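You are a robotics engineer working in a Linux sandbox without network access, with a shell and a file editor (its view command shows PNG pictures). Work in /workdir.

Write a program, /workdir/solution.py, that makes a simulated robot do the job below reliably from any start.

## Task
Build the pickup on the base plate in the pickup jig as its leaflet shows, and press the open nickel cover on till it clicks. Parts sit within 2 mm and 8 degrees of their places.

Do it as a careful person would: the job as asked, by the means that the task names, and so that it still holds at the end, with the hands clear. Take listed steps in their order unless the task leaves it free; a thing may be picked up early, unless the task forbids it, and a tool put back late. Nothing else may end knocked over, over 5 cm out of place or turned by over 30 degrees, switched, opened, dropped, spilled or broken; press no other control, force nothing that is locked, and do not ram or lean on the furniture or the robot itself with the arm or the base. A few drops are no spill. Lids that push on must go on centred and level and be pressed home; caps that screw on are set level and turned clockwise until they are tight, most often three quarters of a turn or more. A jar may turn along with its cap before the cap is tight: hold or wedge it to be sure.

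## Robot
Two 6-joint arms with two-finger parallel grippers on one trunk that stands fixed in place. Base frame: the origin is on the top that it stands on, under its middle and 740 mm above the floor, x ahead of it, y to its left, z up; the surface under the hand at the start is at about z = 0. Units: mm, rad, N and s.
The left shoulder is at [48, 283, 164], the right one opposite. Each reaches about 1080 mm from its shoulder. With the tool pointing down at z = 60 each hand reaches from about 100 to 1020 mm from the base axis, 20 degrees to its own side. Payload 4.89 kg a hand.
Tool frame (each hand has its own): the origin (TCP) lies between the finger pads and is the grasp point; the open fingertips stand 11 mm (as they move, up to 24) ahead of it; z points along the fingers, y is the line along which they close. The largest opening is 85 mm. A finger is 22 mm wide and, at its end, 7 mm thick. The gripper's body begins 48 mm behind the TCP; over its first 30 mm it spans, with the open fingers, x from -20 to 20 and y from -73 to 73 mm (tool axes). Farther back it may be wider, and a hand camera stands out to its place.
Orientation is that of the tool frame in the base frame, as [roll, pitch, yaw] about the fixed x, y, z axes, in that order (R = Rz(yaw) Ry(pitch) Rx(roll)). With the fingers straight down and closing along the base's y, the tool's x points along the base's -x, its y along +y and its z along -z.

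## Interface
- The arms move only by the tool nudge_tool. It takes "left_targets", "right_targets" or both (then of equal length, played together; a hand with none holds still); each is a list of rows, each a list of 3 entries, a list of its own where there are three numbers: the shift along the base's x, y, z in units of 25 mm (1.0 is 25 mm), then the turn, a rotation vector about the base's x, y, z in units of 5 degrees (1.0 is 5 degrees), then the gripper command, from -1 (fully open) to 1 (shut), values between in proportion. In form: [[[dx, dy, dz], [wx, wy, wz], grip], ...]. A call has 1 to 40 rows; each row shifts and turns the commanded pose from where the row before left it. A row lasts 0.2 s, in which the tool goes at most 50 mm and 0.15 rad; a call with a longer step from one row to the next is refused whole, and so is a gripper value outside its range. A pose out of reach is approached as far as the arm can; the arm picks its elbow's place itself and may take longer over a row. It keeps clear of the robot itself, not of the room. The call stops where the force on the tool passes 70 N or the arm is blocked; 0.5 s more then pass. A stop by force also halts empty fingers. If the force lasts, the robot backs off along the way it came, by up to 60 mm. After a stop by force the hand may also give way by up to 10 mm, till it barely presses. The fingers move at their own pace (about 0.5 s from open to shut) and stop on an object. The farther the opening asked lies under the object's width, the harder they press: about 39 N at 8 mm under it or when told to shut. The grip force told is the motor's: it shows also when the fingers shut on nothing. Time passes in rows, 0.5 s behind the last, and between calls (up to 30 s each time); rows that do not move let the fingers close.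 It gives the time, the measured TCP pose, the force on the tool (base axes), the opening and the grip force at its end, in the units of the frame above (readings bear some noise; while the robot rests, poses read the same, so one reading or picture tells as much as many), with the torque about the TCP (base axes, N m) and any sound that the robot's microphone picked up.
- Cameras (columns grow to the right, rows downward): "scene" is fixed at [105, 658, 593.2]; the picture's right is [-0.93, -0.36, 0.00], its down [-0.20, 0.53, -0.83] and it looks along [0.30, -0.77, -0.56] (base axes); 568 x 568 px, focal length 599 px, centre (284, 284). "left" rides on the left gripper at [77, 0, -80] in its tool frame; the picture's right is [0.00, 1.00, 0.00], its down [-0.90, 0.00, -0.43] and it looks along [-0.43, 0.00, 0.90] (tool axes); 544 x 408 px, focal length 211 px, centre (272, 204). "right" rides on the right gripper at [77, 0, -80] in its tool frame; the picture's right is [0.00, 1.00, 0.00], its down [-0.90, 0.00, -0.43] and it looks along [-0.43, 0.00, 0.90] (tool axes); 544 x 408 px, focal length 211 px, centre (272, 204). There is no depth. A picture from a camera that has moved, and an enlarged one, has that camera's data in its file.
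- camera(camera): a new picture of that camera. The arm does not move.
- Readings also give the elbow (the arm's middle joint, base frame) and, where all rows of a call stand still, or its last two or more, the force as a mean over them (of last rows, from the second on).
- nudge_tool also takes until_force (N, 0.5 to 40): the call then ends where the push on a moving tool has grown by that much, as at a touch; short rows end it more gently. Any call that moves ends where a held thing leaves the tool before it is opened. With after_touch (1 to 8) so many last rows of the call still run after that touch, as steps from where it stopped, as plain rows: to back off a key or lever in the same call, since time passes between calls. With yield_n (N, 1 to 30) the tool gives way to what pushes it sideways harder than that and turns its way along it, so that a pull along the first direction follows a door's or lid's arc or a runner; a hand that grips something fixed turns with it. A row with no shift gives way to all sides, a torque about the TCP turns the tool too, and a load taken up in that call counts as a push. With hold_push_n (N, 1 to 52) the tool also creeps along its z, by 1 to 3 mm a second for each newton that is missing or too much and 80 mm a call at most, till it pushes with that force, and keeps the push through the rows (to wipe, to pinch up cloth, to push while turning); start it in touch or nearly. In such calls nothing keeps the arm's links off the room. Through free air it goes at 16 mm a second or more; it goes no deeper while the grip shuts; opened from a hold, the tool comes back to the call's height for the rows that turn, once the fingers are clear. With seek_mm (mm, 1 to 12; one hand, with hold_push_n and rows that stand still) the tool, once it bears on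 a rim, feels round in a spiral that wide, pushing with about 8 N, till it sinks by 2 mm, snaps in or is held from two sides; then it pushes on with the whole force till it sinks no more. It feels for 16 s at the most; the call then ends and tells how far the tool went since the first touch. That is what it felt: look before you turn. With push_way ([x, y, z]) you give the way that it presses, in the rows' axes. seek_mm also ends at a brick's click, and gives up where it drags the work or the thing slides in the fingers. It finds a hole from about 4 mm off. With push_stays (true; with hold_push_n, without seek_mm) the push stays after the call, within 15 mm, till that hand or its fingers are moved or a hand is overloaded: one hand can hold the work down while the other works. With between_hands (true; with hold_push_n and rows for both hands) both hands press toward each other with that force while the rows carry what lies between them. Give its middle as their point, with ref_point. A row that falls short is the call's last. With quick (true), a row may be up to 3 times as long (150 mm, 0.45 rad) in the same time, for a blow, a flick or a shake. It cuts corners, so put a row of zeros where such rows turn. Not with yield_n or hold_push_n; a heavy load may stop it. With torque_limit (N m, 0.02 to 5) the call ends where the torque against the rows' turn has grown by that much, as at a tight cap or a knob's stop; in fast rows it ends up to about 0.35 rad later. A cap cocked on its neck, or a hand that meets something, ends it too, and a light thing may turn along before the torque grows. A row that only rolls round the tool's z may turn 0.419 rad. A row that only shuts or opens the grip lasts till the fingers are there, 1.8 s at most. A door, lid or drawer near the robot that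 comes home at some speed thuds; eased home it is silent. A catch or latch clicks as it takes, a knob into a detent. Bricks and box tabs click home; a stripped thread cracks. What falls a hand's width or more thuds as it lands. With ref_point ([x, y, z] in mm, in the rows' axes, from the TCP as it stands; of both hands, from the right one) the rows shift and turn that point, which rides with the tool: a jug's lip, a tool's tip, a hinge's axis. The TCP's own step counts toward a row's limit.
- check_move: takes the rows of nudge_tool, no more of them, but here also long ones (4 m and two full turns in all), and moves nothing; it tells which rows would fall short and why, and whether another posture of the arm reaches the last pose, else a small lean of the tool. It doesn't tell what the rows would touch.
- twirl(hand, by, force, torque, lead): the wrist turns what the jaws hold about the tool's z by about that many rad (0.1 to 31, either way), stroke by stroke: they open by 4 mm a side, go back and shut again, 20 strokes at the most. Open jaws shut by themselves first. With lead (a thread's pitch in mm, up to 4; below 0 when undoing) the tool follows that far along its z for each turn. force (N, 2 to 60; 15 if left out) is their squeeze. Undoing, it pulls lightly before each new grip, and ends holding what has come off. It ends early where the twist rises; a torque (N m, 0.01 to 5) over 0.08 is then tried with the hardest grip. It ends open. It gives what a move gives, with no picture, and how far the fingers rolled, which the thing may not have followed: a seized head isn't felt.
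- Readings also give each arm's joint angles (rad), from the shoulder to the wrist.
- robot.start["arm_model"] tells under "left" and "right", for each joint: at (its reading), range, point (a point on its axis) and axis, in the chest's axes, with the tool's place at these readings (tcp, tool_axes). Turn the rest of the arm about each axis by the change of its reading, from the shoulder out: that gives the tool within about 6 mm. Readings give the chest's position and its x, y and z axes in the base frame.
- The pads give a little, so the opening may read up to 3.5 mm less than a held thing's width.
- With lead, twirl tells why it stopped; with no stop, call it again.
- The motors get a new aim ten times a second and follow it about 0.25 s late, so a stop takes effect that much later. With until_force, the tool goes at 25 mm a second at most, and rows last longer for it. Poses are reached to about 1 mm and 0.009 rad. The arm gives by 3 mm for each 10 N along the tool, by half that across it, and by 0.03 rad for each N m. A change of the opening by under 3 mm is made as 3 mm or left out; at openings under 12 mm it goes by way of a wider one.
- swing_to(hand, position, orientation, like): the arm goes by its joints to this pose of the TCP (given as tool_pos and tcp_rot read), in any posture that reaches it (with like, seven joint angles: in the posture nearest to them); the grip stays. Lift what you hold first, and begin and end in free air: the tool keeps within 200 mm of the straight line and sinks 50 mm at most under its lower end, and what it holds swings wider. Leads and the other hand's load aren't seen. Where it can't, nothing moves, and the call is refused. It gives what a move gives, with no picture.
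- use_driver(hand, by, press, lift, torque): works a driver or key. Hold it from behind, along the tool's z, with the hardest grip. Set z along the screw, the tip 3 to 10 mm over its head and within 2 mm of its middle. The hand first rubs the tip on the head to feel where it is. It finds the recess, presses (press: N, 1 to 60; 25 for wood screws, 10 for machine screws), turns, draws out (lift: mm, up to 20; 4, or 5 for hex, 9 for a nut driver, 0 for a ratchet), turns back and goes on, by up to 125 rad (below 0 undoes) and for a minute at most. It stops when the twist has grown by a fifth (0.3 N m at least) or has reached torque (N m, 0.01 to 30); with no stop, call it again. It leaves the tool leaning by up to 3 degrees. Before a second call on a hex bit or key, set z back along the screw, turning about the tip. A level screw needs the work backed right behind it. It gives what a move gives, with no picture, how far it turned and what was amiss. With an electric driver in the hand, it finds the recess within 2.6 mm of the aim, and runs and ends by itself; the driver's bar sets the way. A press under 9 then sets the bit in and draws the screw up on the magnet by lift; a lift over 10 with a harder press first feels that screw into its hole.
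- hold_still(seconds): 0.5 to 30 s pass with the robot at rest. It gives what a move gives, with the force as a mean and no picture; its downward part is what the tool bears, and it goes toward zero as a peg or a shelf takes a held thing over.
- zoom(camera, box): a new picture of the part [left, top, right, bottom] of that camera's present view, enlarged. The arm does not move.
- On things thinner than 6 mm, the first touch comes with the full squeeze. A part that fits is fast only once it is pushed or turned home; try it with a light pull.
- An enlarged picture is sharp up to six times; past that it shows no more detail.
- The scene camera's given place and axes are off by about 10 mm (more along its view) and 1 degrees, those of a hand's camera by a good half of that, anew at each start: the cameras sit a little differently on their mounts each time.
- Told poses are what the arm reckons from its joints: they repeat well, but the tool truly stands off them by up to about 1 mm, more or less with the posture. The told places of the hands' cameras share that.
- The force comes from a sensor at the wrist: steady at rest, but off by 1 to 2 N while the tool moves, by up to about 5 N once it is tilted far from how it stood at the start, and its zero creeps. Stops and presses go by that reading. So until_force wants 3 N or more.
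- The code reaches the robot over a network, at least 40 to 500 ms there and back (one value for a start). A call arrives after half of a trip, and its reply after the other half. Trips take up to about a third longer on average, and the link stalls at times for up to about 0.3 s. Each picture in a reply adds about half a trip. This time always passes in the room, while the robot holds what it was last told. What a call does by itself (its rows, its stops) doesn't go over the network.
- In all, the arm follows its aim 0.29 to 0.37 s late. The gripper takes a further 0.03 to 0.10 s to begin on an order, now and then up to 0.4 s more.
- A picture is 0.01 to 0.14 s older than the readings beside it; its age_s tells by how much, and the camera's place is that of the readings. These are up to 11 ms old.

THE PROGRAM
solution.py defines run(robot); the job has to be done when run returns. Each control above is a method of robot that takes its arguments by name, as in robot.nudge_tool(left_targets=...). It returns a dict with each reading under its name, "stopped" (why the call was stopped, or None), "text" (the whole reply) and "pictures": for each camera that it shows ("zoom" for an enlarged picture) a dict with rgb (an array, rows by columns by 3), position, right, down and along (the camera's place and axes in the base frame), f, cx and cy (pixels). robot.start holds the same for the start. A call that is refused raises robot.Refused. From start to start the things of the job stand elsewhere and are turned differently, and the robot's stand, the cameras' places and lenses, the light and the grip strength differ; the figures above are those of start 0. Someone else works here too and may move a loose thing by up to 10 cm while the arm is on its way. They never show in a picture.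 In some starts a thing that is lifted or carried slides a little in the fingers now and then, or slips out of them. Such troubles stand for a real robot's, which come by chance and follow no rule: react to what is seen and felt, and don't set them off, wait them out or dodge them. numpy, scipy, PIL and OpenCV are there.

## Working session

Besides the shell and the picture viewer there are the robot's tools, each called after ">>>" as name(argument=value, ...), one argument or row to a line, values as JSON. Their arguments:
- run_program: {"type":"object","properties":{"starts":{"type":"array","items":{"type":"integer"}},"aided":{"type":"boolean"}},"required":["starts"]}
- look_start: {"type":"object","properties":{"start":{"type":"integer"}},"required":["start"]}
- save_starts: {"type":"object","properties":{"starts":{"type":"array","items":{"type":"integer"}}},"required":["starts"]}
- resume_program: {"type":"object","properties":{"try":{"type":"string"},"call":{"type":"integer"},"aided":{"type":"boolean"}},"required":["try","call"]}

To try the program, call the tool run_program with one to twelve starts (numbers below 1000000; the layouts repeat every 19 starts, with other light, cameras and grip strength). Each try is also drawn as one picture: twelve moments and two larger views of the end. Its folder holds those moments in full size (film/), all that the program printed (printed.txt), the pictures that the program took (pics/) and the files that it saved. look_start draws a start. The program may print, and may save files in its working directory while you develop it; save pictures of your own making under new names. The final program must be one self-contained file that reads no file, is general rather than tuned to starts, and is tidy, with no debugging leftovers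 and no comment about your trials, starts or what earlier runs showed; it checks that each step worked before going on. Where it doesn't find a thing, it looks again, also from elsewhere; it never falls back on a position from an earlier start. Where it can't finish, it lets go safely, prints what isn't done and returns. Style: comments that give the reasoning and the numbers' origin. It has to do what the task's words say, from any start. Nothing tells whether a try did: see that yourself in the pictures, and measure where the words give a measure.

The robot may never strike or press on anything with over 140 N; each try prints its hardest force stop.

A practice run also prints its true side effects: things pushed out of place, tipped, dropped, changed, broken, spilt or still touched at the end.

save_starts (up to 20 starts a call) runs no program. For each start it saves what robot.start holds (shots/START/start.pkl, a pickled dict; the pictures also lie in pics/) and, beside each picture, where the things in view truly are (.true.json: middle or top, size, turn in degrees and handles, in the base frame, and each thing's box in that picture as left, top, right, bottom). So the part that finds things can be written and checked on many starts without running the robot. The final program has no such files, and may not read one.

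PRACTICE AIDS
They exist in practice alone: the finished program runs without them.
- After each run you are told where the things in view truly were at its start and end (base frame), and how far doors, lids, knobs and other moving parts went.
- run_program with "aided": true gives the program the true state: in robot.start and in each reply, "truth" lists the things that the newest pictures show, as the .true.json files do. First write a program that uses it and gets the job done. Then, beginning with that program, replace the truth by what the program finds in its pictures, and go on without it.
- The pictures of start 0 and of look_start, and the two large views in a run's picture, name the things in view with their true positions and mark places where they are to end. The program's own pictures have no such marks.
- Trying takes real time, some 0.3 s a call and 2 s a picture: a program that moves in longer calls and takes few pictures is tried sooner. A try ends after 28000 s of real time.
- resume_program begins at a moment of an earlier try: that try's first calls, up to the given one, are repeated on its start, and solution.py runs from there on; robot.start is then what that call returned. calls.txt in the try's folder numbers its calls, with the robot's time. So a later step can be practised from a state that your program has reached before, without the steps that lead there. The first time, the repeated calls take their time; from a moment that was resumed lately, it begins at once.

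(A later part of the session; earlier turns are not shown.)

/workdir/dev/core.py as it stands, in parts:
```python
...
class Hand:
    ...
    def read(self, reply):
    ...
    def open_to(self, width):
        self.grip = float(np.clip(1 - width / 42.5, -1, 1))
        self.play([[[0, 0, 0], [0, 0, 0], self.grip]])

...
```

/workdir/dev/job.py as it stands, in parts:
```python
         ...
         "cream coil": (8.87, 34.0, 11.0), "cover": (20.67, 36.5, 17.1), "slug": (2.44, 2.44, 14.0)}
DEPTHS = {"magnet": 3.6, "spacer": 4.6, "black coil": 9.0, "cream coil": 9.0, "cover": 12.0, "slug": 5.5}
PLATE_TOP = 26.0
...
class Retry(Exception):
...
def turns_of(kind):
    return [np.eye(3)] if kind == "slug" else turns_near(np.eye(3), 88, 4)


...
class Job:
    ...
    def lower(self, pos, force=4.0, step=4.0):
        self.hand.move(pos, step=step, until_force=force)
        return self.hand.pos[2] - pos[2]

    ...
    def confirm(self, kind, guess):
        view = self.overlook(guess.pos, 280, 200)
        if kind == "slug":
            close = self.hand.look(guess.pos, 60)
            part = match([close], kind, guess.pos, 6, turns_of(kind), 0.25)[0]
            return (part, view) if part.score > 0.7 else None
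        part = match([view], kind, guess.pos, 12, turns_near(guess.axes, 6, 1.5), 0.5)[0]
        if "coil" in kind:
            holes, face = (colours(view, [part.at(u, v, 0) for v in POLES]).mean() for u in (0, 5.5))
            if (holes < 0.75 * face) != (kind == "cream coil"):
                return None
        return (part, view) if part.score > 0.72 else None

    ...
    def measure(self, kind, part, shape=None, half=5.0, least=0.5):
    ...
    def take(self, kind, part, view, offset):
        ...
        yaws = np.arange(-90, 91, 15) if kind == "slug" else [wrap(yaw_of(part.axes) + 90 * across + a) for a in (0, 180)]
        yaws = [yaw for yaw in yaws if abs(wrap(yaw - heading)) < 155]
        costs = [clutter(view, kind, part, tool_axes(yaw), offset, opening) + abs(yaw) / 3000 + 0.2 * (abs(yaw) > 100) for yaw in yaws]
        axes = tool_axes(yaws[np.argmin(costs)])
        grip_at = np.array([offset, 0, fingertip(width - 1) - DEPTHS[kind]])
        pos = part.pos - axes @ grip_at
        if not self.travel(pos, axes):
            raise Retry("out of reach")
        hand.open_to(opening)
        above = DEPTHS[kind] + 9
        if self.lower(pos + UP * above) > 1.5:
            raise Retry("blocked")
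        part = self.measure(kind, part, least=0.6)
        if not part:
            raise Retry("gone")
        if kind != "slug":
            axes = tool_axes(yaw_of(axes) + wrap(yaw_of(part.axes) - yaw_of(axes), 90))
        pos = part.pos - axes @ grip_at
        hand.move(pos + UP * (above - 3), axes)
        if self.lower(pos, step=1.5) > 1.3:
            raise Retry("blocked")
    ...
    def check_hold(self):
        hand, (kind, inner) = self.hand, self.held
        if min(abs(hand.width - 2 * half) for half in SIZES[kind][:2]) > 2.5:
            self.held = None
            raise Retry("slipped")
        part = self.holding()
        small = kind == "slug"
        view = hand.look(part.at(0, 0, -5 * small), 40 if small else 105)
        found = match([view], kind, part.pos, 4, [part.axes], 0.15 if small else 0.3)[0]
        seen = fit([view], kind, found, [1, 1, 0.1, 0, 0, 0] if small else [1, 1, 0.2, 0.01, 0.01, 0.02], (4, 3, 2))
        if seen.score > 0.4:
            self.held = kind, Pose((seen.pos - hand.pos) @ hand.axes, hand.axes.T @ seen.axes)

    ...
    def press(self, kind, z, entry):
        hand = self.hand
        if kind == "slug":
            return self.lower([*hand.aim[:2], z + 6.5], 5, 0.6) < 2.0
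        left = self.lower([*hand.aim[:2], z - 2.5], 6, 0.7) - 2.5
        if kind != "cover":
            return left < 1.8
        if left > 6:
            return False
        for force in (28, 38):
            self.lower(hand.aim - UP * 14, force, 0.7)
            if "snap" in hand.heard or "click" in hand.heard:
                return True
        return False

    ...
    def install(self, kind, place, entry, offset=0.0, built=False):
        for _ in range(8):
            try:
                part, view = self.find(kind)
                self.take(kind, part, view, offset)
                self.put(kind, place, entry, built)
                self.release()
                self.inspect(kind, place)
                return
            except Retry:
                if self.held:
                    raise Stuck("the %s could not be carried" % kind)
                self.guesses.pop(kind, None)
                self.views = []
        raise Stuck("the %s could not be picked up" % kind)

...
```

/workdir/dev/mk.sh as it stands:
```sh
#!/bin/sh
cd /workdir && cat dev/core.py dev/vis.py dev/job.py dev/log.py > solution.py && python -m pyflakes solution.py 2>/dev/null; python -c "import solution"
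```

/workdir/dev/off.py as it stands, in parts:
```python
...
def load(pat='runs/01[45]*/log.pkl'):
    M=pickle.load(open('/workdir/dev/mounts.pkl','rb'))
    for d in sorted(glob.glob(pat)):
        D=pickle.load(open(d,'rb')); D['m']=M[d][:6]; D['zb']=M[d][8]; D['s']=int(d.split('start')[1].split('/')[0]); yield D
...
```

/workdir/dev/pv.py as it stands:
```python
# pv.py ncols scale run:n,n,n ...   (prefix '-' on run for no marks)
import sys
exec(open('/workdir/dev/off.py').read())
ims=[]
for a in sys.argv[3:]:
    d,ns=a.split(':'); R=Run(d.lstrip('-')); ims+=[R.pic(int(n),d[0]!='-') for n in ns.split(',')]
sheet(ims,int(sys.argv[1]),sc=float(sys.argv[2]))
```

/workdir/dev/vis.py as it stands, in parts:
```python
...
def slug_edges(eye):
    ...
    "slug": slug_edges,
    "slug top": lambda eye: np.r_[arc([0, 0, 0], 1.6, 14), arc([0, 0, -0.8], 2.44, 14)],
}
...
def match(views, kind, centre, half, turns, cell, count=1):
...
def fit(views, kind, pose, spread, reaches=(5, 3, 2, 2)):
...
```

View /workdir/pics/a.png

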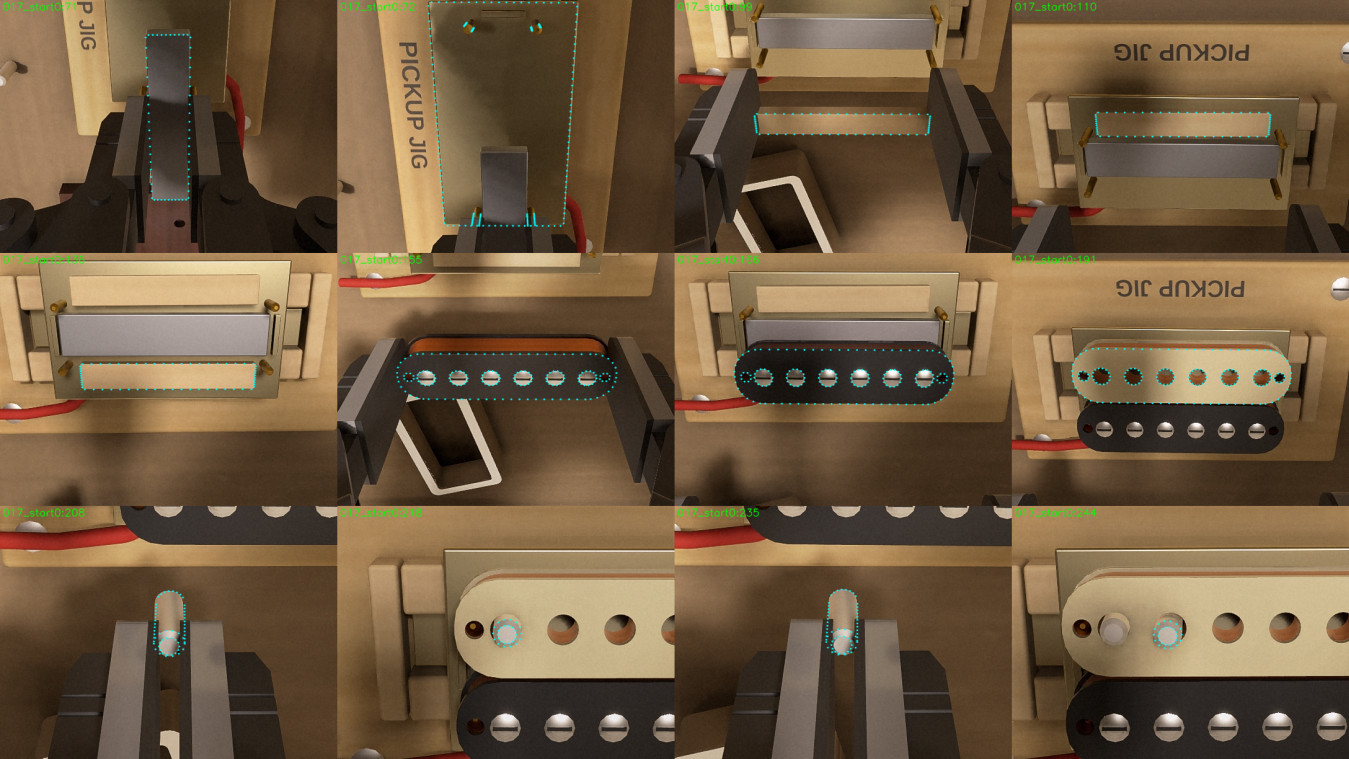

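```bash
cd /workdir && python - <<'E'
s=open('dev/job.py').read()
s=s.replace('"slug": 5.5}','"slug": 5.2}')
s=s.replace("return self.lower([*hand.aim[:2], z + 6.5], 5, 0.6) < 2.0","return self.lower([*hand.aim[:2], z + 7.4], 5, 0.6) < 1.4")
s=s.replace('''        hand.open_to(opening)
        above = DEPTHS[kind] + 9
''','''        hand.open_to(opening)
        if not self.measure(kind, part, half=2.5, least=0.68):
            raise Retry("gone")
        above = DEPTHS[kind] + 9
''')
s=s.replace("part = match([close], kind, guess.pos, 6, turns_of(kind), 0.25)[0]","part = match([close], kind, guess.pos, 8, turns_of(kind), 0.25)[0]")
s=s.replace('''        found = match([view], kind, part.pos, 4, [part.axes], 0.15 if small else 0.3)[0]
        seen = fit([view], kind, found,''','''        shape = "held slug" if small else kind
        found = match([view], shape, part.pos, 4, [part.axes], 0.15 if small else 0.3)[0]
        seen = fit([view], shape, found,''')
s=s.replace('''                self.guesses.pop(kind, None)
                self.views = []
''','')
s=s.replace("for _ in range(8):\n            try:","for _ in range(12):\n            try:")
open('dev/job.py','w').write(s)
s=open('dev/vis.py').read()
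s=s.replace('''    "slug top":''','''    "held slug": lambda eye: np.array([edge for edge in slug_edges(eye) if not -9 < edge[2] < 0]),
    "slug top":''')
open('dev/vis.py','w').write(s)
E
dev/mk.sh
```

```text
(no output)
```

>>> run_program(
  starts=[2,3,4,5,6,7,9,10],
  aided=true,
)

```text
start 2: the program ran to its end; ended at 761 s after 464 calls; force stops 0; side effects: none; picture: runs/018_start2/film.png
truly, at the start (base frame, mm): bar magnet middle [327.0, 156.0, 16.0], turned -91.0 degrees; maple spacer middle [282.0, 151.0, 16.0], turned -91.0 degrees; maple spacer middle [362.0, 150.0, 16.0], turned -90.0 degrees; cream slug coil middle [200.0, -128.0, 6.0], turned 24.0 degrees; black screw coil middle [178.0, -225.0, 6.0], turned -91.0 degrees; open nickel cover middle [460.0, -135.0, 9.0], turned 89.0 degrees; pickup leaflet middle [614.0, 61.0, 133.0], turned -86.0 degrees; brass tuner washer middle [400.0, 340.0, 15.0], turned -90.0 degrees; brass tuner washer middle [400.0, 380.0, 15.0], turned -90.0 degrees; brass tuner washer middle [400.0, 420.0, 15.0], turned -90.0 degrees; ukulele tuner middle [319.0, 318.0, 21.0], turned -90.0 degrees; pickup base plate middle [341.0, -13.0, 24.0], turned -90.0 degrees; ukulele tuner middle [319.0, 368.0, 21.0], turned -90.0 degrees; cracked bridge middle [355.0, -350.0, 8.0], turned -90.0 degrees; brass tuner washer middle [400.0, 460.0, 15.0], turned -90.0 degrees; white bone nut middle [465.0, 475.0, 5.0], turned -90.0 degrees
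truly, at the end (base frame, mm): bar magnet middle [336.0, -1.0, 28.0], turned -91.0 degrees; maple spacer middle [348.0, 0.0, 28.0], turned -90.0 degrees; maple spacer middle [323.0, 0.0, 28.0], turned -90.0 degrees; cream slug coil middle [200.0, -128.0, 6.0], turned 24.0 degrees; black screw coil middle [178.0, -225.0, 6.0], turned -91.0 degrees; pole slug middle [438.0, -60.0, 7.0], turned 34.0 degrees; open nickel cover middle [460.0, -135.0, 9.0], turned 89.0 degrees; cracked bridge middle [355.0, -350.0, 8.0], turned -90.0 degrees; brass thumb screw middle [320.0, -447.0, 62.0], turned -90.0 degrees; pickup base plate middle [341.0, -14.0, 24.0], turned -90.0 degrees; new bridge middle [320.0, -520.0, 58.0], turned -90.0 degrees; cover plate middle [320.0, -520.0, 66.0], turned -90.0 degrees; resonator ukulele middle [320.0, -677.0, 39.0], turned -90.0 degrees; brass thumb screw middle [320.0, -593.0, 62.0], turned -90.0 degrees
Not done: the black coil could not be picked up
 calls 464 t 760.5 retries 13

start 3: the program ran to its end; ended at 832 s after 556 calls; force stops 0; side effects: hb cover is still touched; picture: runs/018_start3/film.png
truly, at the start (base frame, mm): bar magnet middle [279.0, 205.0, 16.0], turned -90.0 degrees; maple spacer middle [228.0, 200.0, 16.0], turned -90.0 degrees; maple spacer middle [312.0, 200.0, 16.0], turned -90.0 degrees; cream slug coil middle [426.0, 158.0, 6.0], turned 102.0 degrees; black screw coil middle [146.0, 123.0, 6.0], turned -80.0 degrees; pole slug middle [371.0, 150.0, 7.0], turned -53.0 degrees; pole slug middle [408.0, 103.0, 7.0], turned 62.0 degrees; open nickel cover middle [152.0, -81.0, 9.0], turned 63.0 degrees; pickup leaflet middle [578.0, 84.0, 133.0], turned -91.0 degrees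; tuner leaflet middle [579.0, 660.0, 133.0], turned -90.0 degrees; cracked bridge middle [305.0, -300.0, 8.0], turned -90.0 degrees; white bone nut middle [415.0, 525.0, 5.0], turned -90.0 degrees; brass thumb screw middle [270.0, -397.0, 62.0], turned -90.0 degrees; brass tuner washer middle [350.0, 390.0, 15.0], turned -90.0 degrees; brass tuner washer middle [350.0, 430.0, 15.0], turned -90.0 degrees; brass tuner washer middle [350.0, 470.0, 15.0], turned -90.0 degrees
truly, at the end (base frame, mm): bar magnet middle [285.0, 50.0, 28.0], turned 91.0 degrees; maple spacer middle [272.0, 50.0, 28.0], turned -91.0 degrees; maple spacer middle [297.0, 49.0, 28.0], turned -91.0 degrees; cream slug coil middle [276.0, 49.0, 35.0], turned 90.0 degrees; black screw coil middle [294.0, 49.0, 35.0], turned -90.0 degrees; pole slug middle [275.0, 35.0, 38.0], turned -44.0 degrees; pole slug middle [276.0, 24.0, 38.0], turned -105.0 degrees; pole slug middle [276.0, 44.0, 38.0], turned 145.0 degrees; pole slug middle [276.0, 74.0, 38.0], turned 89.0 degrees; pole slug middle [276.0, 54.0, 38.0], turned -140.0 degrees; pole slug middle [275.0, 64.0, 38.0], turned -165.0 degrees; open nickel cover middle [302.0, 48.0, 86.0], turned 90.0 degrees; pickup base plate middle [290.0, 36.0, 24.0], turned -90.0 degrees; pickup leaflet middle [578.0, 84.0, 133.0], turned -91.0 degrees; ukulele tuner middle [269.0, 368.0, 21.0], turned -90.0 degrees; tuner nut middle [200.0, 368.0, 3.0], turned -90.0 degrees
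Not done: the cover did not go into its place
 calls 556 t 832.0 retries 9

start 4: the program ran to its end; ended at 741 s after 420 calls; force stops 0; side effects: none; picture: runs/018_start4/film.png
truly, at the start (base frame, mm): bar magnet middle [320.0, 250.0, 16.0], turned -90.0 degrees; maple spacer middle [278.0, 250.0, 16.0], turned -90.0 degrees; maple spacer middle [360.0, 249.0, 16.0], turned -86.0 degrees; cream slug coil middle [414.0, -42.0, 6.0], turned -130.0 degrees; black screw coil middle [208.0, -7.0, 6.0], turned 85.0 degrees; open nickel cover middle [451.0, 147.0, 9.0], turned 107.0 degrees; pickup leaflet middle [623.0, 120.0, 133.0], turned -91.0 degrees; resonator leaflet middle [629.0, -500.0, 133.0], turned -90.0 degrees; pickup base plate middle [341.0, 87.0, 24.0], turned -90.0 degrees; cracked bridge middle [355.0, -250.0, 8.0], turned -90.0 degrees; cover plate middle [320.0, -420.0, 66.0], turned -90.0 degrees; brass tuner washer middle [400.0, 440.0, 15.0], turned -90.0 degrees; resonator ukulele middle [320.0, -577.0, 39.0], turned -90.0 degrees
truly, at the end (base frame, mm): bar magnet middle [336.0, 100.0, 28.0], turned -90.0 degrees; maple spacer middle [348.0, 101.0, 28.0], turned -90.0 degrees; maple spacer middle [323.0, 100.0, 28.0], turned -90.0 degrees; cream slug coil middle [327.0, 100.0, 35.0], turned -90.0 degrees; black screw coil middle [345.0, 100.0, 35.0], turned 91.0 degrees; pole slug middle [326.0, 76.0, 38.0], turned -165.0 degrees; pole slug middle [326.0, 126.0, 38.0], turned 66.0 degrees; pole slug middle [326.0, 96.0, 38.0], turned -129.0 degrees; pole slug middle [326.0, 115.0, 38.0], turned -84.0 degrees; pole slug middle [326.0, 85.0, 38.0], turned -179.0 degrees; pole slug middle [326.0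, 105.0, 38.0], turned 130.0 degrees; open nickel cover middle [335.0, 100.0, 35.0], turned 91.0 degrees; pickup base plate middle [341.0, 87.0, 24.0], turned -90.0 degrees; pickup leaflet middle [623.0, 120.0, 133.0], turned -91.0 degrees; ukulele tuner middle [319.0, 418.0, 21.0], turned -90.0 degrees; brass tuner washer middle [400.0, 440.0, 15.0], turned -90.0 degrees
 calls 420 t 740.2 retries 0

start 5: the program ran to its end; ended at 422 s after 282 calls; force stops 0; side effects: none; picture: runs/018_start5/film.png
truly, at the start (base frame, mm): bar magnet middle [315.0, 45.0, 16.0], turned -91.0 degrees; maple spacer middle [278.0, 50.0, 16.0], turned -90.0 degrees; maple spacer middle [354.0, 52.0, 16.0], turned -89.0 degrees; cream slug coil middle [191.0, -1.0, 6.0], turned -165.0 degrees; black screw coil middle [175.0, -70.0, 6.0], turned -73.0 degrees; pole slug middle [264.0, -137.0, 7.0], turned -144.0 degrees; pole slug middle [423.0, -10.0, 7.0], turned -131.0 degrees; pole slug middle [219.0, -41.0, 7.0], turned -66.0 degrees; pole slug middle [396.0, -320.0, 7.0], turned -172.0 degrees; pole slug middle [224.0, -78.0, 7.0], turned 74.0 degrees; pole slug middle [494.0, -139.0, 7.0], turned 163.0 degrees; open nickel cover middle [434.0, -197.0, 9.0], turned 46.0 degrees; pickup leaflet middle [623.0, 19.0, 133.0], turned -91.0 degrees; brass tuner washer middle [400.0, 240.0, 15.0], turned -90.0 degrees; brass tuner washer middle [400.0, 280.0, 15.0], turned -90.0 degrees; brass tuner washer middle [400.0, 320.0, 15.0], turned -90.0 degrees
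truly, at the end (base frame, mm): bar magnet middle [322.0, 50.0, 8.0], turned 172.0 degrees; maple spacer middle [278.0, 50.0, 16.0], turned -90.0 degrees; maple spacer middle [358.0, 52.0, 16.0], turned -80.0 degrees; cream slug coil middle [191.0, -1.0, 6.0], turned -165.0 degrees; black screw coil middle [175.0, -70.0, 6.0], turned -73.0 degrees; pole slug middle [264.0, -137.0, 7.0], turned -144.0 degrees; pole slug middle [219.0, -41.0, 7.0], turned -66.0 degrees; pole slug middle [224.0, -78.0, 7.0], turned 74.0 degrees; open nickel cover middle [434.0, -197.0, 9.0], turned 46.0 degrees; pickup base plate middle [341.0, -113.0, 24.0], turned -90.0 degrees; ukulele tuner middle [319.0, 218.0, 21.0], turned -90.0 degrees; pickup leaflet middle [623.0, 19.0, 133.0], turned -91.0 degrees; ukulele tuner middle [319.0, 268.0, 21.0], turned -90.0 degrees; ukulele tuner middle [319.0, 318.0, 21.0], turned -90.0 degrees; tuner nut middle [250.0, 318.0, 3.0], turned -90.0 degrees; cracked bridge middle [355.0, -450.0, 8.0], turned -90.0 degrees
Not done: the magnet could not be picked up
 calls 282 t 421.4 retries 14

start 6: the program ran to its end; ended at 732 s after 452 calls; force stops 0; side effects: none; picture: runs/018_start6/film.png
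truly, at the start (base frame, mm): bar magnet middle [325.0, 153.0, 16.0], turned -90.0 degrees; maple spacer middle [284.0, 150.0, 16.0], turned -91.0 degrees; maple spacer middle [362.0, 150.0, 16.0], turned -90.0 degrees; cream slug coil middle [227.0, 54.0, 6.0], turned -55.0 degrees; black screw coil middle [450.0, -4.0, 6.0], turned 78.0 degrees; pole slug middle [475.0, 75.0, 7.0], turned 6.0 degrees; open nickel cover middle [416.0, -229.0, 9.0], turned 80.0 degrees; pickup leaflet middle [629.0, 0.0, 133.0], turned -90.0 degrees; brass tuner washer middle [400.0, 340.0, 15.0], turned -90.0 degrees; brass tuner washer middle [400.0, 380.0, 15.0], turned -90.0 degrees; brass tuner washer middle [400.0, 420.0, 15.0], turned -90.0 degrees; white bone nut middle [465.0, 475.0, 5.0], turned -90.0 degrees; brass tuner washer middle [400.0, 460.0, 15.0], turned -90.0 degrees; tuner leaflet middle [629.0, 610.0, 133.0], turned -90.0 degrees; ukulele tuner middle [319.0, 318.0, 21.0], turned -90.0 degrees; ukulele tuner middle [319.0, 368.0, 21.0], turned -90.0 degrees
truly, at the end (base frame, mm): bar magnet middle [335.0, -2.0, 28.0], turned 90.0 degrees; maple spacer middle [348.0, -2.0, 28.0], turned -90.0 degrees; maple spacer middle [322.0, -1.0, 28.0], turned -91.0 degrees; cream slug coil middle [327.0, -2.0, 35.0], turned -90.0 degrees; black screw coil middle [345.0, -1.0, 35.0], turned 90.0 degrees; pole slug middle [326.0, 3.0, 38.0], turned 8.0 degrees; pole slug middle [326.0, -7.0, 38.0], turned -166.0 degrees; pole slug middle [326.0, 13.0, 38.0], turned 57.0 degrees; pole slug middle [327.0, -26.0, 38.0], turned -29.0 degrees; pole slug middle [327.0, -16.0, 38.0], turned -81.0 degrees; pole slug middle [326.0, 24.0, 38.0], turned 49.0 degrees; open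 nickel cover middle [335.0, -1.0, 35.0], turned 90.0 degrees; pickup base plate middle [341.0, -14.0, 24.0], turned -90.0 degrees; pickup leaflet middle [629.0, 0.0, 133.0], turned -90.0 degrees; ukulele tuner middle [319.0, 318.0, 21.0], turned -90.0 degrees; brass tuner washer middle [400.0, 340.0, 15.0], turned -90.0 degrees
 calls 452 t 731.6 retries 3

start 7: the program ran to its end; ended at 959 s after 593 calls; force stops 0; side effects: none; picture: runs/018_start7/film.png
truly, at the start (base frame, mm): bar magnet middle [273.0, 99.0, 16.0], turned -81.0 degrees; maple spacer middle [228.0, 100.0, 16.0], turned -90.0 degrees; maple spacer middle [312.0, 100.0, 16.0], turned -90.0 degrees; cream slug coil middle [127.0, -129.0, 6.0], turned 11.0 degrees; black screw coil middle [399.0, -35.0, 6.0], turned -109.0 degrees; open nickel cover middle [160.0, 27.0, 9.0], turned 12.0 degrees; pickup leaflet middle [579.0, -50.0, 133.0], turned -90.0 degrees; resonator leaflet middle [579.0, -650.0, 133.0], turned -90.0 degrees; cracked bridge middle [305.0, -400.0, 8.0], turned -90.0 degrees; brass tuner washer middle [350.0, 290.0, 15.0], turned -90.0 degrees; cover plate middle [270.0, -570.0, 66.0], turned -90.0 degrees; brass tuner washer middle [350.0, 330.0, 15.0], turned -90.0 degrees; tuner leaflet middle [578.0, 560.0, 133.0], turned -90.0 degrees; brass tuner washer middle [350.0, 370.0, 15.0], turned -90.0 degrees
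truly, at the end (base frame, mm): bar magnet middle [284.0, -50.0, 28.0], turned -90.0 degrees; maple spacer middle [228.0, 100.0, 16.0], turned -90.0 degrees; maple spacer middle [312.0, 100.0, 16.0], turned -90.0 degrees; cream slug coil middle [127.0, -129.0, 6.0], turned 11.0 degrees; black screw coil middle [399.0, -35.0, 6.0], turned -109.0 degrees; open nickel cover middle [160.0, 27.0, 9.0], turned 12.0 degrees; pickup base plate middle [291.0, -63.0, 24.0], turned -90.0 degrees; ukulele tuner middle [269.0, 268.0, 21.0], turned -90.0 degrees; pickup leaflet middle [579.0, -50.0, 133.0], turned -90.0 degrees; tuner nut middle [200.0, 268.0, 3.0], turned -90.0 degrees; brass tuner washer middle [350.0, 290.0, 15.0], turned -90.0 degrees; ukulele tuner middle [269.0, 318.0, 21.0], turned -90.0 degrees; tuner nut middle [200.0, 318.0, 3.0], turned -90.0 degrees; brass tuner washer middle [350.0, 330.0, 15.0], turned -90.0 degrees; ukulele tuner middle [269.0, 368.0, 21.0], turned -90.0 degrees; brass tuner washer middle [350.0, 370.0, 15.0], turned -90.0 degrees
Not done: the magnet could not be picked up
 calls 593 t 957.9 retries 14

start 9: the program ran to its end; ended at 609 s after 387 calls; force stops 0; side effects: none; picture: runs/018_start9/film.png
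truly, at the start (base frame, mm): bar magnet middle [270.0, 200.0, 16.0], turned -90.0 degrees; maple spacer middle [228.0, 200.0, 16.0], turned -90.0 degrees; maple spacer middle [312.0, 200.0, 16.0], turned -90.0 degrees; cream slug coil middle [97.0, 78.0, 6.0], turned 132.0 degrees; black screw coil middle [392.0, 205.0, 6.0], turned 176.0 degrees; pole slug middle [433.0, -7.0, 7.0], turned -136.0 degrees; pole slug middle [370.0, 104.0, 7.0], turned 176.0 degrees; pole slug middle [449.0, 222.0, 7.0], turned -137.0 degrees; open nickel cover middle [293.0, 310.0, 9.0], turned -8.0 degrees; pickup leaflet middle [579.0, 50.0, 133.0], turned -90.0 degrees; brass tuner washer middle [350.0, 430.0, 15.0], turned -90.0 degrees; brass tuner washer middle [350.0, 390.0, 15.0], turned -90.0 degrees; tuner leaflet middle [579.0, 660.0, 133.0], turned -90.0 degrees; white bone nut middle [415.0, 525.0, 5.0], turned -90.0 degrees; brass tuner washer middle [350.0, 470.0, 15.0], turned -90.0 degrees; brass tuner washer middle [350.0, 510.0, 15.0], turned -90.0 degrees
truly, at the end (base frame, mm): bar magnet middle [286.0, 49.0, 28.0], turned -90.0 degrees; maple spacer middle [298.0, 49.0, 28.0], turned -90.0 degrees; maple spacer middle [273.0, 51.0, 28.0], turned -90.0 degrees; cream slug coil middle [276.0, 50.0, 35.0], turned 90.0 degrees; black screw coil middle [295.0, 50.0, 35.0], turned 90.0 degrees; pole slug middle [276.0, 44.0, 38.0], turned -135.0 degrees; pole slug middle [276.0, 75.0, 38.0], turned 176.0 degrees; pole slug middle [276.0, 64.0, 38.0], turned -115.0 degrees; pole slug middle [276.0, 55.0, 38.0], turned -135.0 degrees; pole slug middle [276.0, 25.0, 38.0], turned 162.0 degrees; pole slug middle [276.0, 34.0, 38.0], turned -157.0 degrees;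 open nickel cover middle [286.0, 50.0, 35.0], turned -89.0 degrees; pickup base plate middle [291.0, 37.0, 24.0], turned -90.0 degrees; pickup leaflet middle [579.0, 50.0, 133.0], turned -90.0 degrees; ukulele tuner middle [269.0, 368.0, 21.0], turned -90.0 degrees; brass tuner washer middle [350.0, 390.0, 15.0], turned -90.0 degrees
 calls 387 t 608.9 retries 0

start 10: the program ran to its end; ended at 1202 s after 751 calls; force stops 0; side effects: none; picture: runs/018_start10/film.png
truly, at the start (base frame, mm): bar magnet middle [307.0, 144.0, 16.0], turned -84.0 degrees; maple spacer middle [278.0, 150.0, 16.0], turned -90.0 degrees; maple spacer middle [362.0, 150.0, 16.0], turned -90.0 degrees; cream slug coil middle [251.0, 2.0, 6.0], turned 109.0 degrees; black screw coil middle [460.0, 198.0, 6.0], turned 129.0 degrees; pole slug middle [431.0, 96.0, 7.0], turned 16.0 degrees; open nickel cover middle [170.0, -212.0, 9.0], turned -35.0 degrees; pickup leaflet middle [613.0, -21.0, 133.0], turned -90.0 degrees; brass tuner washer middle [400.0, 340.0, 15.0], turned -90.0 degrees; brass tuner washer middle [400.0, 380.0, 15.0], turned -90.0 degrees; brass tuner washer middle [400.0, 420.0, 15.0], turned -90.0 degrees; ukulele tuner middle [319.0, 318.0, 21.0], turned -90.0 degrees; brass tuner washer middle [400.0, 460.0, 15.0], turned -90.0 degrees; ukulele tuner middle [319.0, 368.0, 21.0], turned -90.0 degrees; white bone nut middle [465.0, 475.0, 5.0], turned -90.0 degrees; ukulele tuner middle [319.0, 418.0, 21.0], turned -90.0 degrees
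truly, at the end (base frame, mm): bar magnet middle [336.0, 1.0, 28.0], turned 90.0 degrees; maple spacer middle [323.0, 1.0, 28.0], turned -90.0 degrees; maple spacer middle [348.0, 1.0, 28.0], turned -90.0 degrees; cream slug coil middle [326.0, 0.0, 35.0], turned 90.0 degrees; black screw coil middle [345.0, 1.0, 35.0], turned 90.0 degrees; open nickel cover middle [170.0, -212.0, 9.0], turned -35.0 degrees; cracked bridge middle [355.0, -350.0, 8.0], turned -90.0 degrees; pickup base plate middle [341.0, -13.0, 24.0], turned -90.0 degrees; brass thumb screw middle [320.0, -447.0, 62.0], turned -90.0 degrees; cover plate middle [320.0, -520.0, 66.0], turned -90.0 degrees; resonator ukulele middle [320.0, -677.0, 39.0], turned -90.0 degrees
Not done: the cover could not be picked up
 calls 751 t 1202.3 retries 17
```

```bash
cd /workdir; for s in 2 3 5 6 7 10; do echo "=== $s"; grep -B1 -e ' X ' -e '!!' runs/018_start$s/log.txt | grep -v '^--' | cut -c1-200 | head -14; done
```

```text
=== 2
 147   lower [[179.98 -225.00 36.71]] -> 12.39 at [180.20 -224.60 49.10] F [0.20 -0.60 -0.10] w 76.8 
 147   X take Retry('blocked')
 174   lower [[179.83 -225.06 36.71]] -> 13.09 at [180.10 -224.60 49.80] F [-0.30 -0.10 -0.30] w 76.8 
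 174   X take Retry('blocked')
 203   lower [[179.83 -225.06 36.71]] -> 13.19 at [179.80 -224.80 49.90] F [0.10 -0.30 -0.10] w 76.8 
 203   X take Retry('blocked')
 232   lower [[179.33 -225.06 36.71]] -> 13.39 at [179.60 -224.80 50.10] F [0.00 -0.20 -0.50] w 76.8 
 232   X take Retry('blocked')
 261   lower [[179.83 -225.06 36.71]] -> 13.79 at [179.80 -224.90 50.50] F [-0.50 -0.10 -0.30] w 76.8 
 261   X take Retry('blocked')
 292   lower [[179.33 -225.06 36.71]] -> 13.19 at [179.60 -225.00 49.90] F [-0.40 -0.90 -0.30] w 76.8 
 292   X take Retry('blocked')
 319   lower [[179.33 -225.06 36.71]] -> 13.69 at [179.70 -225.10 50.40] F [0.20 -1.00 -0.10] w 76.8 
 319   X take Retry('blocked')
=== 3
 260   open_to [-4.12] -> None at [414.10 100.40 33.20] F [0.20 0.00 2.50] w 4.8 
 261   !! None stopped in row 4 (right hand): the held thing left the tool; the commanded pose is now the measured one
 265   > check_hold [] t=425
 265    X check_hold Retry('slipped')
 265   X put Retry('slipped')
 272   match slug d[-2.55 -1.35 0.00] s0.35
 272   X take Retry('gone')
 364   match slug d[-0.60 0.45 0.00] s0.34
 364   X take Retry('gone')
 399   match slug d[-2.25 0.75 0.00] s0.27
 399   X take Retry('gone')
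 449   match slug d[-0.15 -0.45 0.00] s0.30
 449   X take Retry('gone')
 456   match slug d[-2.40 0.60 0.00] s0.32
=== 5
  67  > put [magnet [0 0 4] 3 False] t=112
  68   !! None stopped in row 5 (left hand): the held thing left the tool; the commanded pose is now the measured one
  71   > check_hold [] t=121
  71    X check_hold Retry('slipped')
  71   X put Retry('slipped')
  82   match magnet d[-2.70 0.30 0.00] s0.53
  82   X take Retry('gone')
 112   open_to [3.50] -> None at [318.40 50.50 38.90] F [-0.10 0.70 0.60] w 3.2 
 112   X take Retry('missed')
 119   match magnet d[-2.70 0.60 0.00] s0.50
 119   X take Retry('gone')
 152   lower [[324.05 49.08 24.91]] -> 12.79 at [323.10 49.00 37.70] F [-0.30 0.10 0.90] w 21.2 STOP
 152   X take Retry('blocked')
 161   match magnet d[-2.70 -0.30 0.00] s0.50
=== 6
 175   match cream coil d[-3.60 4.80 0.00] s0.10
 175   X take Retry('gone')
 342   match slug d[-0.60 -0.15 0.00] s0.31
 342   X take Retry('gone')
 390   match slug d[-0.75 0.30 0.00] s0.30
 390   X take Retry('gone')
 444    lower [[336.01 -1.15 44.77] 6 0.70] -> 3.13 at [336.10 -1.30 47.90] F [0.00 0.00 0.90] w 72.8 STOP
 445     !! snap stopped in row 19 (left hand): the force on the tool changed by as much as was asked; the commanded pose now lies on the row's line, as far along as the tool got
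=== 7
  80   > check_hold [] t=140
  80    X check_hold Retry('slipped')
  80   X put Retry('slipped')
 172   match magnet d[0.90 -2.10 0.00] s0.38
 172   X take Retry('gone')
 203   match magnet d[1.20 -2.40 0.00] s0.41
 203   X take Retry('gone')
 228   match magnet d[1.20 -2.40 0.00] s0.40
 228   X take Retry('gone')
 236   match magnet d[-2.40 -0.30 0.00] s0.51
 236   X take Retry('gone')
 292   match magnet d[0.60 0.00 0.00] s0.38
 292   X take Retry('gone')
 329   lower [[274.81 -107.69 39.10]] -> 4.90 at [274.50 -108.10 44.00] F [-0.50 0.30 1.20] w 22.0 STOP
=== 10
 147   match black coil d[-4.80 1.80 0.00] s0.12
 147   X take Retry('gone')
 322   match slug d[-1.50 0.00 0.00] s0.30
 322   X take Retry('gone')
 368   match slug d[-2.40 0.30 0.00] s0.25
 368   X take Retry('gone')
 381   match slug d[-0.45 0.30 0.00] s0.33
 381   X take Retry('gone')
 454   lower [[170.93 -213.10 41.24]] -> 2.26 at [171.00 -212.30 43.50] F [0.90 0.80 0.00] w 81.9 
 454   X take Retry('blocked')
 481   lower [[171.10 -212.96 41.24]] -> 2.06 at [171.70 -212.60 43.30] F [0.70 0.60 0.00] w 81.9 
 481   X take Retry('blocked')
 508   lower [[171.10 -212.96 41.24]] -> 2.26 at [171.20 -212.90 43.50] F [1.10 0.60 -0.30] w 81.9 
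 508   X take Retry('blocked')
```

```bash
cd /workdir && cat > dev/tr.py <<'E'
# tr.py run name : truth history
import sys,pickle
ev=pickle.load(open('/workdir/runs/%s/ev.pkl'%sys.argv[1],'rb')); seen=[]
for e in ev:
    if e[0]=='truth':
        for t in e[2]:
            if any(k in t['name'] for k in sys.argv[2:]):
                k=(t['name'],t['centre'],t['yaw'],t['tilt'])
                if not any(k[0]==q[0] and max(abs(a-b) for a,b in zip(k[1],q[1]))<1.5 and abs(k[3]-q[3])<3 for q in seen): seen.append(k); print(e[1],*k)
E
sed -n '8,30p' runs/018_start5/log.txt | cut -c1-170; python dev/tr.py 018_start5 magnet; echo; sed -n '10,32p' runs/018_start7/log.txt | cut -c1-170;  python dev/tr.py 018_start7 magnet; echo; grep -A3 -B6 '!! None' runs/018_start3/log.txt | cut -c1-170; python dev/tr.py 018_start3 'pole slug' nickel; tail -62 runs/018_start3/log.txt | grep -v -e '> ' -e press| cut -c1-150 | head -36
```

```text
  57  > take [magnet P(314.15 45.79 18.31 y-1.5 t0.0 s0.96) V57 0.00] t=95
  60   open_to [21.50] -> None at [314.30 45.50 95.00] F [0.80 0.40 0.50] w 21.9 
  61   match magnet d[0.30 -0.60 0.00] s0.98 fit P(314.55 45.16 18.31 y-0.8 t0.0 s0.83)
  62   lower [[314.15 45.79 51.51]] -> -0.01 at [314.40 45.50 51.50] F [0.50 -0.10 0.40] w 21.9 
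  63   match magnet d[0.60 -0.90 0.00] s0.98 fit P(314.81 44.79 18.31 y-0.8 t0.0 s0.82)
  65   lower [[314.81 44.79 38.91]] -> -0.41 at [314.60 44.30 38.50] F [0.70 0.00 0.40] w 21.9 
  66   open_to [3.50] -> None at [314.60 44.30 38.50] F [0.20 0.10 0.10] w 12.4 
  67  > put [magnet [0 0 4] 3 False] t=112
  68   !! None stopped in row 5 (left hand): the held thing left the tool; the commanded pose is now the measured one
  71   > check_hold [] t=121
  71    X check_hold Retry('slipped')
  71   X put Retry('slipped')
  74   match magnet d[12.00 8.50 0.00] s0.51
  74  confirm [magnet P(266.65 37.79 18.31 y-0.0 t0.0 s0.71)] -> None
  76   match magnet d[12.00 -10.00 0.00] s0.54
  76  confirm [magnet P(266.65 63.79 18.31 y-0.0 t0.0 s0.69)] -> None
  78   match magnet d[0.00 0.00 0.00] s0.73
  78  confirm [magnet P(341.65 -42.21 18.31 y-88.0 t0.0 s0.68)] -> [P(341.65 -42.21 18.31 y-89.5 t0.0 s0.73) V78]
  78  > take [magnet P(341.65 -42.21 18.31 y-89.5 t0.0 s0.73) V78 0.00] t=130
  81   open_to [21.50] -> None at [341.50 -42.40 94.60] F [0.20 0.10 0.30] w 21.2 
  82   match magnet d[-2.70 0.30 0.00] s0.53
  82   X take Retry('gone')
  82  > survey [] t=134
1 bar magnet [315.0, 45.0, 16.0] -91.0 0
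67 bar magnet [315.0, 45.0, 24.0] -91.0 0
68 bar magnet [321.0, 49.0, 13.0] 169.0 67
69 bar magnet [322.0, 50.0, 8.0] 172.0 0

  61   match magnet d[0.00 0.30 0.00] s0.97 fit P(273.70 99.12 18.50 y8.9 t0.0 s1.00)
  62   lower [[273.75 98.79 51.70]] -> 0.60 at [273.30 98.40 52.30] F [0.00 0.40 0.50] w 21.1 
  63   match magnet d[-0.30 0.60 0.00] s0.96 fit P(273.62 99.36 18.50 y9.0 t0.0 s0.93)
  65   lower [[273.62 99.36 39.10]] -> 0.80 at [273.60 99.10 39.90] F [0.30 0.30 0.50] w 21.1 
  66   open_to [3.50] -> None at [273.60 99.20 40.00] F [0.00 0.30 0.50] w 12.4 
  67  > put [magnet [0 0 4] 3 False] t=120
  71   > check_hold [] t=126
  72    match magnet d[0.30 0.00 0.00] s0.80 fit P(286.70 -79.51 49.33 y0.1 t0.3 s0.73)
  73   match plate d[-0.30 -0.60 0.00] s0.67 fit P(285.54 -49.98 26.50 y0.1 t0.0 s0.72)
  78    lower [[284.65 -49.82 49.47] 6 0.70] -> 4.73 at [285.20 -50.40 54.20] F [-0.90 0.30 2.90] w 4.0 STOP
  78   press [magnet 51.97 3] -> False
  80   > check_hold [] t=140
  80    X check_hold Retry('slipped')
  80   X put Retry('slipped')
  83   match magnet d[1.00 0.00 0.00] s0.53
  83  confirm [magnet P(217.75 111.29 18.50 y-0.0 t0.0 s0.70)] -> None
  85   match magnet d[0.00 0.00 0.00] s0.71
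  85  confirm [magnet P(292.75 7.29 18.50 y-88.0 t0.0 s0.67)] -> None
  87   match magnet d[0.50 0.00 0.00] s0.47
  87  confirm [magnet P(217.75 86.29 18.50 y-0.0 t0.0 s0.66)] -> None
  87  > survey [] t=150
 106  candidates [magnet] -> [P(323.54 108.02 18.50 y-0.0 t0.0 s0.82) P(283.54 -110.98 18.50 y88.0 t0.0 s0.69) P(326.54 85.02 18.50 y-0.0 t0.0 s0.67) P(320.54 -84.98 4.50
 108   match magnet d[2.50 3.50 0.00] s0.68
1 bar magnet [273.0, 99.0, 16.0] -81.0 0
67 bar magnet [273.0, 99.0, 24.0] -81.0 0
68 bar magnet [273.0, 99.0, 71.0] -81.0 0
70 bar magnet [286.0, -81.0, 71.0] -90.0 0
71 bar magnet [286.0, -80.0, 47.0] -90.0 0
74 bar magnet [285.0, -50.0, 39.0] -90.0 0
75 bar magnet [284.0, -50.0, 33.0] -90.0 0
78 bar magnet [284.0, -50.0, 28.0] -90.0 0

 254   open_to [13.88] -> None at [414.00 100.00 95.20] F [0.10 0.00 0.20] w 12.9 
 255   match slug d[0.15 0.15 0.00] s0.94 fit P(407.86 100.71 13.80 y-0.0 t0.0 s0.99)
 256   lower [[413.78 100.61 46.89]] -> -0.09 at [414.10 100.50 46.80] F [0.00 0.20 0.20] w 12.9 
 257   match slug d[0.00 0.00 0.00] s0.92 fit P(407.74 100.65 13.80 y-0.0 t0.0 s0.89)
 259   lower [[413.74 100.65 32.69]] -> -0.09 at [413.90 100.30 32.60] F [0.10 0.10 0.40] w 12.9 
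 260   open_to [-4.12] -> None at [414.10 100.40 33.20] F [0.20 0.00 2.50] w 4.8 
 261   !! None stopped in row 4 (right hand): the held thing left the tool; the commanded pose is now the measured one
 261  > put [slug [0 -5.00 3] 11 False] t=420
 265   > check_hold [] t=425
 265    X check_hold Retry('slipped')
1 pole slug [371.0, 150.0, 7.0] -53.0 0
1 pole slug [408.0, 103.0, 7.0] 62.0 0
1 open nickel cover [152.0, -81.0, 9.0] 63.0 0
5 pole slug [371.0, -91.0, 7.0] -105.0 0
39 pole slug [336.0, -192.0, 7.0] 148.0 0
39 pole slug [332.0, -218.0, 7.0] -146.0 0
49 pole slug [258.0, -195.0, 7.0] -166.0 0
206 pole slug [371.0, -92.0, 7.0] -105.0 4
207 pole slug [371.0, -93.0, 14.0] -105.0 4
208 pole slug [371.0, -92.0, 69.0] -105.0 4
210 pole slug [306.0, 26.0, 69.0] -105.0 4
211 pole slug [307.0, 26.0, 65.0] -104.0 4
214 pole slug [277.0, 26.0, 56.0] -104.0 4
215 pole slug [277.0, 26.0, 51.0] -104.0 4
217 pole slug [277.0, 26.0, 44.0] -104.0 3
218 pole slug [277.0, 26.0, 38.0] -105.0 1
234 pole slug [371.0, 149.0, 15.0] -50.0 1
235 pole slug [371.0, 149.0, 70.0] -50.0 1
237 pole slug [307.0, 34.0, 70.0] -50.0 1
238 pole slug [307.0, 34.0, 64.0] -50.0 1
241 pole slug [276.0, 36.0, 56.0] -50.0 1
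242 pole slug [276.0, 36.0, 50.0] -50.0 1
244 pole slug [276.0, 36.0, 44.0] -50.0 1
245 pole slug [276.0, 33.0, 38.0] -43.0 0
245 pole slug [276.0, 23.0, 38.0] -105.0 2
260 pole slug [408.0, 100.0, 7.0] 64.0 3
261 pole slug [408.0, 101.0, 7.0] 90.0 0
287 pole slug [336.0, -194.0, 7.0] 146.0 1
288 pole slug [336.0, -194.0, 15.0] 146.0 1
289 pole slug [336.0, -193.0, 70.0] 146.0 1
291 pole slug [306.0, 45.0, 70.0] 146.0 1
292 pole slug [306.0, 45.0, 64.0] 146.0 1
295 pole slug [276.0, 43.0, 55.0] 146.0 0
296 pole slug [276.0, 43.0, 50.0] 146.0 0
298 pole slug [276.0, 43.0, 44.0] 146.0 0
299 pole slug [276.0, 44.0, 38.0] 146.0 0
315 pole slug [331.0, -220.0, 15.0] -141.0 1
316 pole slug [331.0, -219.0, 70.0] -141.0 0
318 pole slug [305.0, 52.0, 69.0] -141.0 1
319 pole slug [306.0, 52.0, 64.0] -141.0 1
322 pole slug [276.0, 53.0, 56.0] -140.0 1
323 pole slug [276.0, 53.0, 50.0] -140.0 1
326 pole slug [276.0, 53.0, 44.0] -140.0 2
327 pole slug [276.0, 53.0, 38.0] -140.0 1
376 pole slug [258.0, -197.0, 7.0] -167.0 4
377 pole slug [258.0, -197.0, 15.0] -167.0 4
378 pole slug [258.0, -197.0, 69.0] -167.0 4
380 pole slug [306.0, 62.0, 69.0] -166.0 4
381 pole slug [306.0, 62.0, 64.0] -166.0 4
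384 pole slug [276.0, 63.0, 57.0] -166.0 4
385 pole slug [276.0, 63.0, 50.0] -166.0 4
388 pole slug [276.0, 63.0, 45.0] -166.0 4
389 pole slug [275.0, 64.0, 38.0] -165.0 1
469 pole slug [408.0, 99.0, 15.0] 89.0 3
470 pole slug [408.0, 99.0, 69.0] 89.0 3
472 pole slug [305.0, 73.0, 69.0] 90.0 3
473 pole slug [305.0, 73.0, 64.0] 90.0 3
476 pole slug [276.0, 72.0, 56.0] 90.0 2
477 pole slug [276.0, 73.0, 51.0] 90.0 2
478 pole slug [276.0, 73.0, 44.0] 90.0 2
479 pole slug [276.0, 74.0, 38.0] 90.0 1
493 open nickel cover [150.0, -82.0, 9.0] 63.0 0
494 open nickel cover [150.0, -82.0, 16.0] 63.0 0
495 open nickel cover [154.0, -84.0, 67.0] 63.0 40
497 open nickel cover [317.0, 50.0, 67.0] 91.0 40
498 open nickel cover [317.0, 50.0, 54.0] 91.0 40
501 open nickel cover [302.0, 49.0, 60.0] 90.0 89
504 open nickel cover [301.0, 46.0, 60.0] 90.0 90
507 open nickel cover [299.0, 44.0, 86.0] 91.0 89
508 open nickel cover [331.0, 47.0, 86.0] 90.0 88
511 open nickel cover [301.0, 46.0, 78.0] 90.0 88
512 open nickel cover [301.0, 46.0, 72.0] 90.0 88
517 open nickel cover [301.0, 46.0, 86.0] 90.0 88
525 open nickel cover [301.0, 48.0, 73.0] 90.0 90
546 open nickel cover [301.0, 48.0, 87.0] 90.0 89
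554 open nickel cover [302.0, 48.0, 71.0] 90.0 87
555 pole slug [275.0, 35.0, 38.0] -44.0 1
 463   match slug d[0.00 0.30 0.00] s0.94 fit P(407.42 98.76 13.80 y-0.0 t0.0 s0.98)
 465   match slug d[0.15 0.60 0.00] s0.92 fit P(407.54 99.02 13.80 y-0.0 t0.0 s0.93)
 474    match held slug d[-0.30 -1.05 0.00] s0.53 fit P(304.88 71.41 71.11 y0.5 t0.3 s0.57)
 475   match cream coil d[0.00 -0.30 0.00] s0.75 fit P(275.29 46.83 40.80 y0.2 t0.0 s0.55)
 482   match slug top d[0.15 -0.15 0.00] s0.84 fit P(275.43 71.68 43.80 y0.2 t0.0 s0.84)
 484   match cover d[0.00 0.00 0.00] s0.99
 488   match cover d[0.00 0.30 0.00] s0.98 fit P(151.63 -82.77 16.90 y-27.3 t0.0 s1.00)
 490   match cover d[-0.30 0.30 0.00] s0.98 fit P(151.55 -82.83 16.90 y-27.3 t0.0 s0.99)
 499    match cover d[0.90 -2.70 0.00] s0.13 fit P(315.65 47.08 77.67 y0.1 t0.3 s0.08)
 500   match plate's free half d[-0.30 -2.10 0.00] s0.64 fit P(284.39 46.85 25.80 y0.6 t0.0 s0.55)
 509    match cover d[-2.10 -2.70 0.00] s0.29 fit P(311.99 44.26 77.37 y1.2 t0.5 s0.24)
 510   match plate's free half d[-0.60 -0.30 0.00] s0.65 fit P(283.93 46.58 25.80 y-0.0 t0.0 s0.63)
 519    match cover d[-1.80 -2.40 0.00] s0.29 fit P(311.13 44.62 77.87 y1.1 t0.1 s0.25)
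 520   match plate's free half d[0.30 0.30 0.00] s0.67 fit P(284.19 47.02 25.80 y0.0 t0.0 s0.59)
 529    match cover d[-1.80 0.00 0.00] s0.30 fit P(312.52 47.23 77.60 y0.8 t0.6 s0.22)
 530   match plate's free half d[0.00 0.00 0.00] s0.70 fit P(284.21 47.13 25.80 y0.1 t0.0 s0.58)
 538    match cover d[-2.10 0.00 0.00] s0.30 fit P(312.50 47.11 78.00 y0.1 t0.2 s0.22)
 539   match plate's free half d[0.30 0.00 0.00] s0.66 fit P(284.40 47.20 25.80 y0.1 t0.0 s0.57)
 548    match cover d[-1.50 -0.30 0.00] s0.28 fit P(312.05 47.63 77.47 y0.5 t0.1 s0.21)
 549   match plate's free half d[-0.30 0.30 0.00] s0.68 fit P(284.31 47.49 25.80 y0.1 t0.0 s0.46)
 556   X put Stuck('the cover did not go into its place')
 556  X install Stuck('the cover did not go into its place')
 556 END t=832 Not done: the cover did not go into its place
 mount [ 2.08  2.61  3.71 -6.67  3.82  4.89] P(284.31 47.49 25.80 y0.1 t0.0 s0.46)
```

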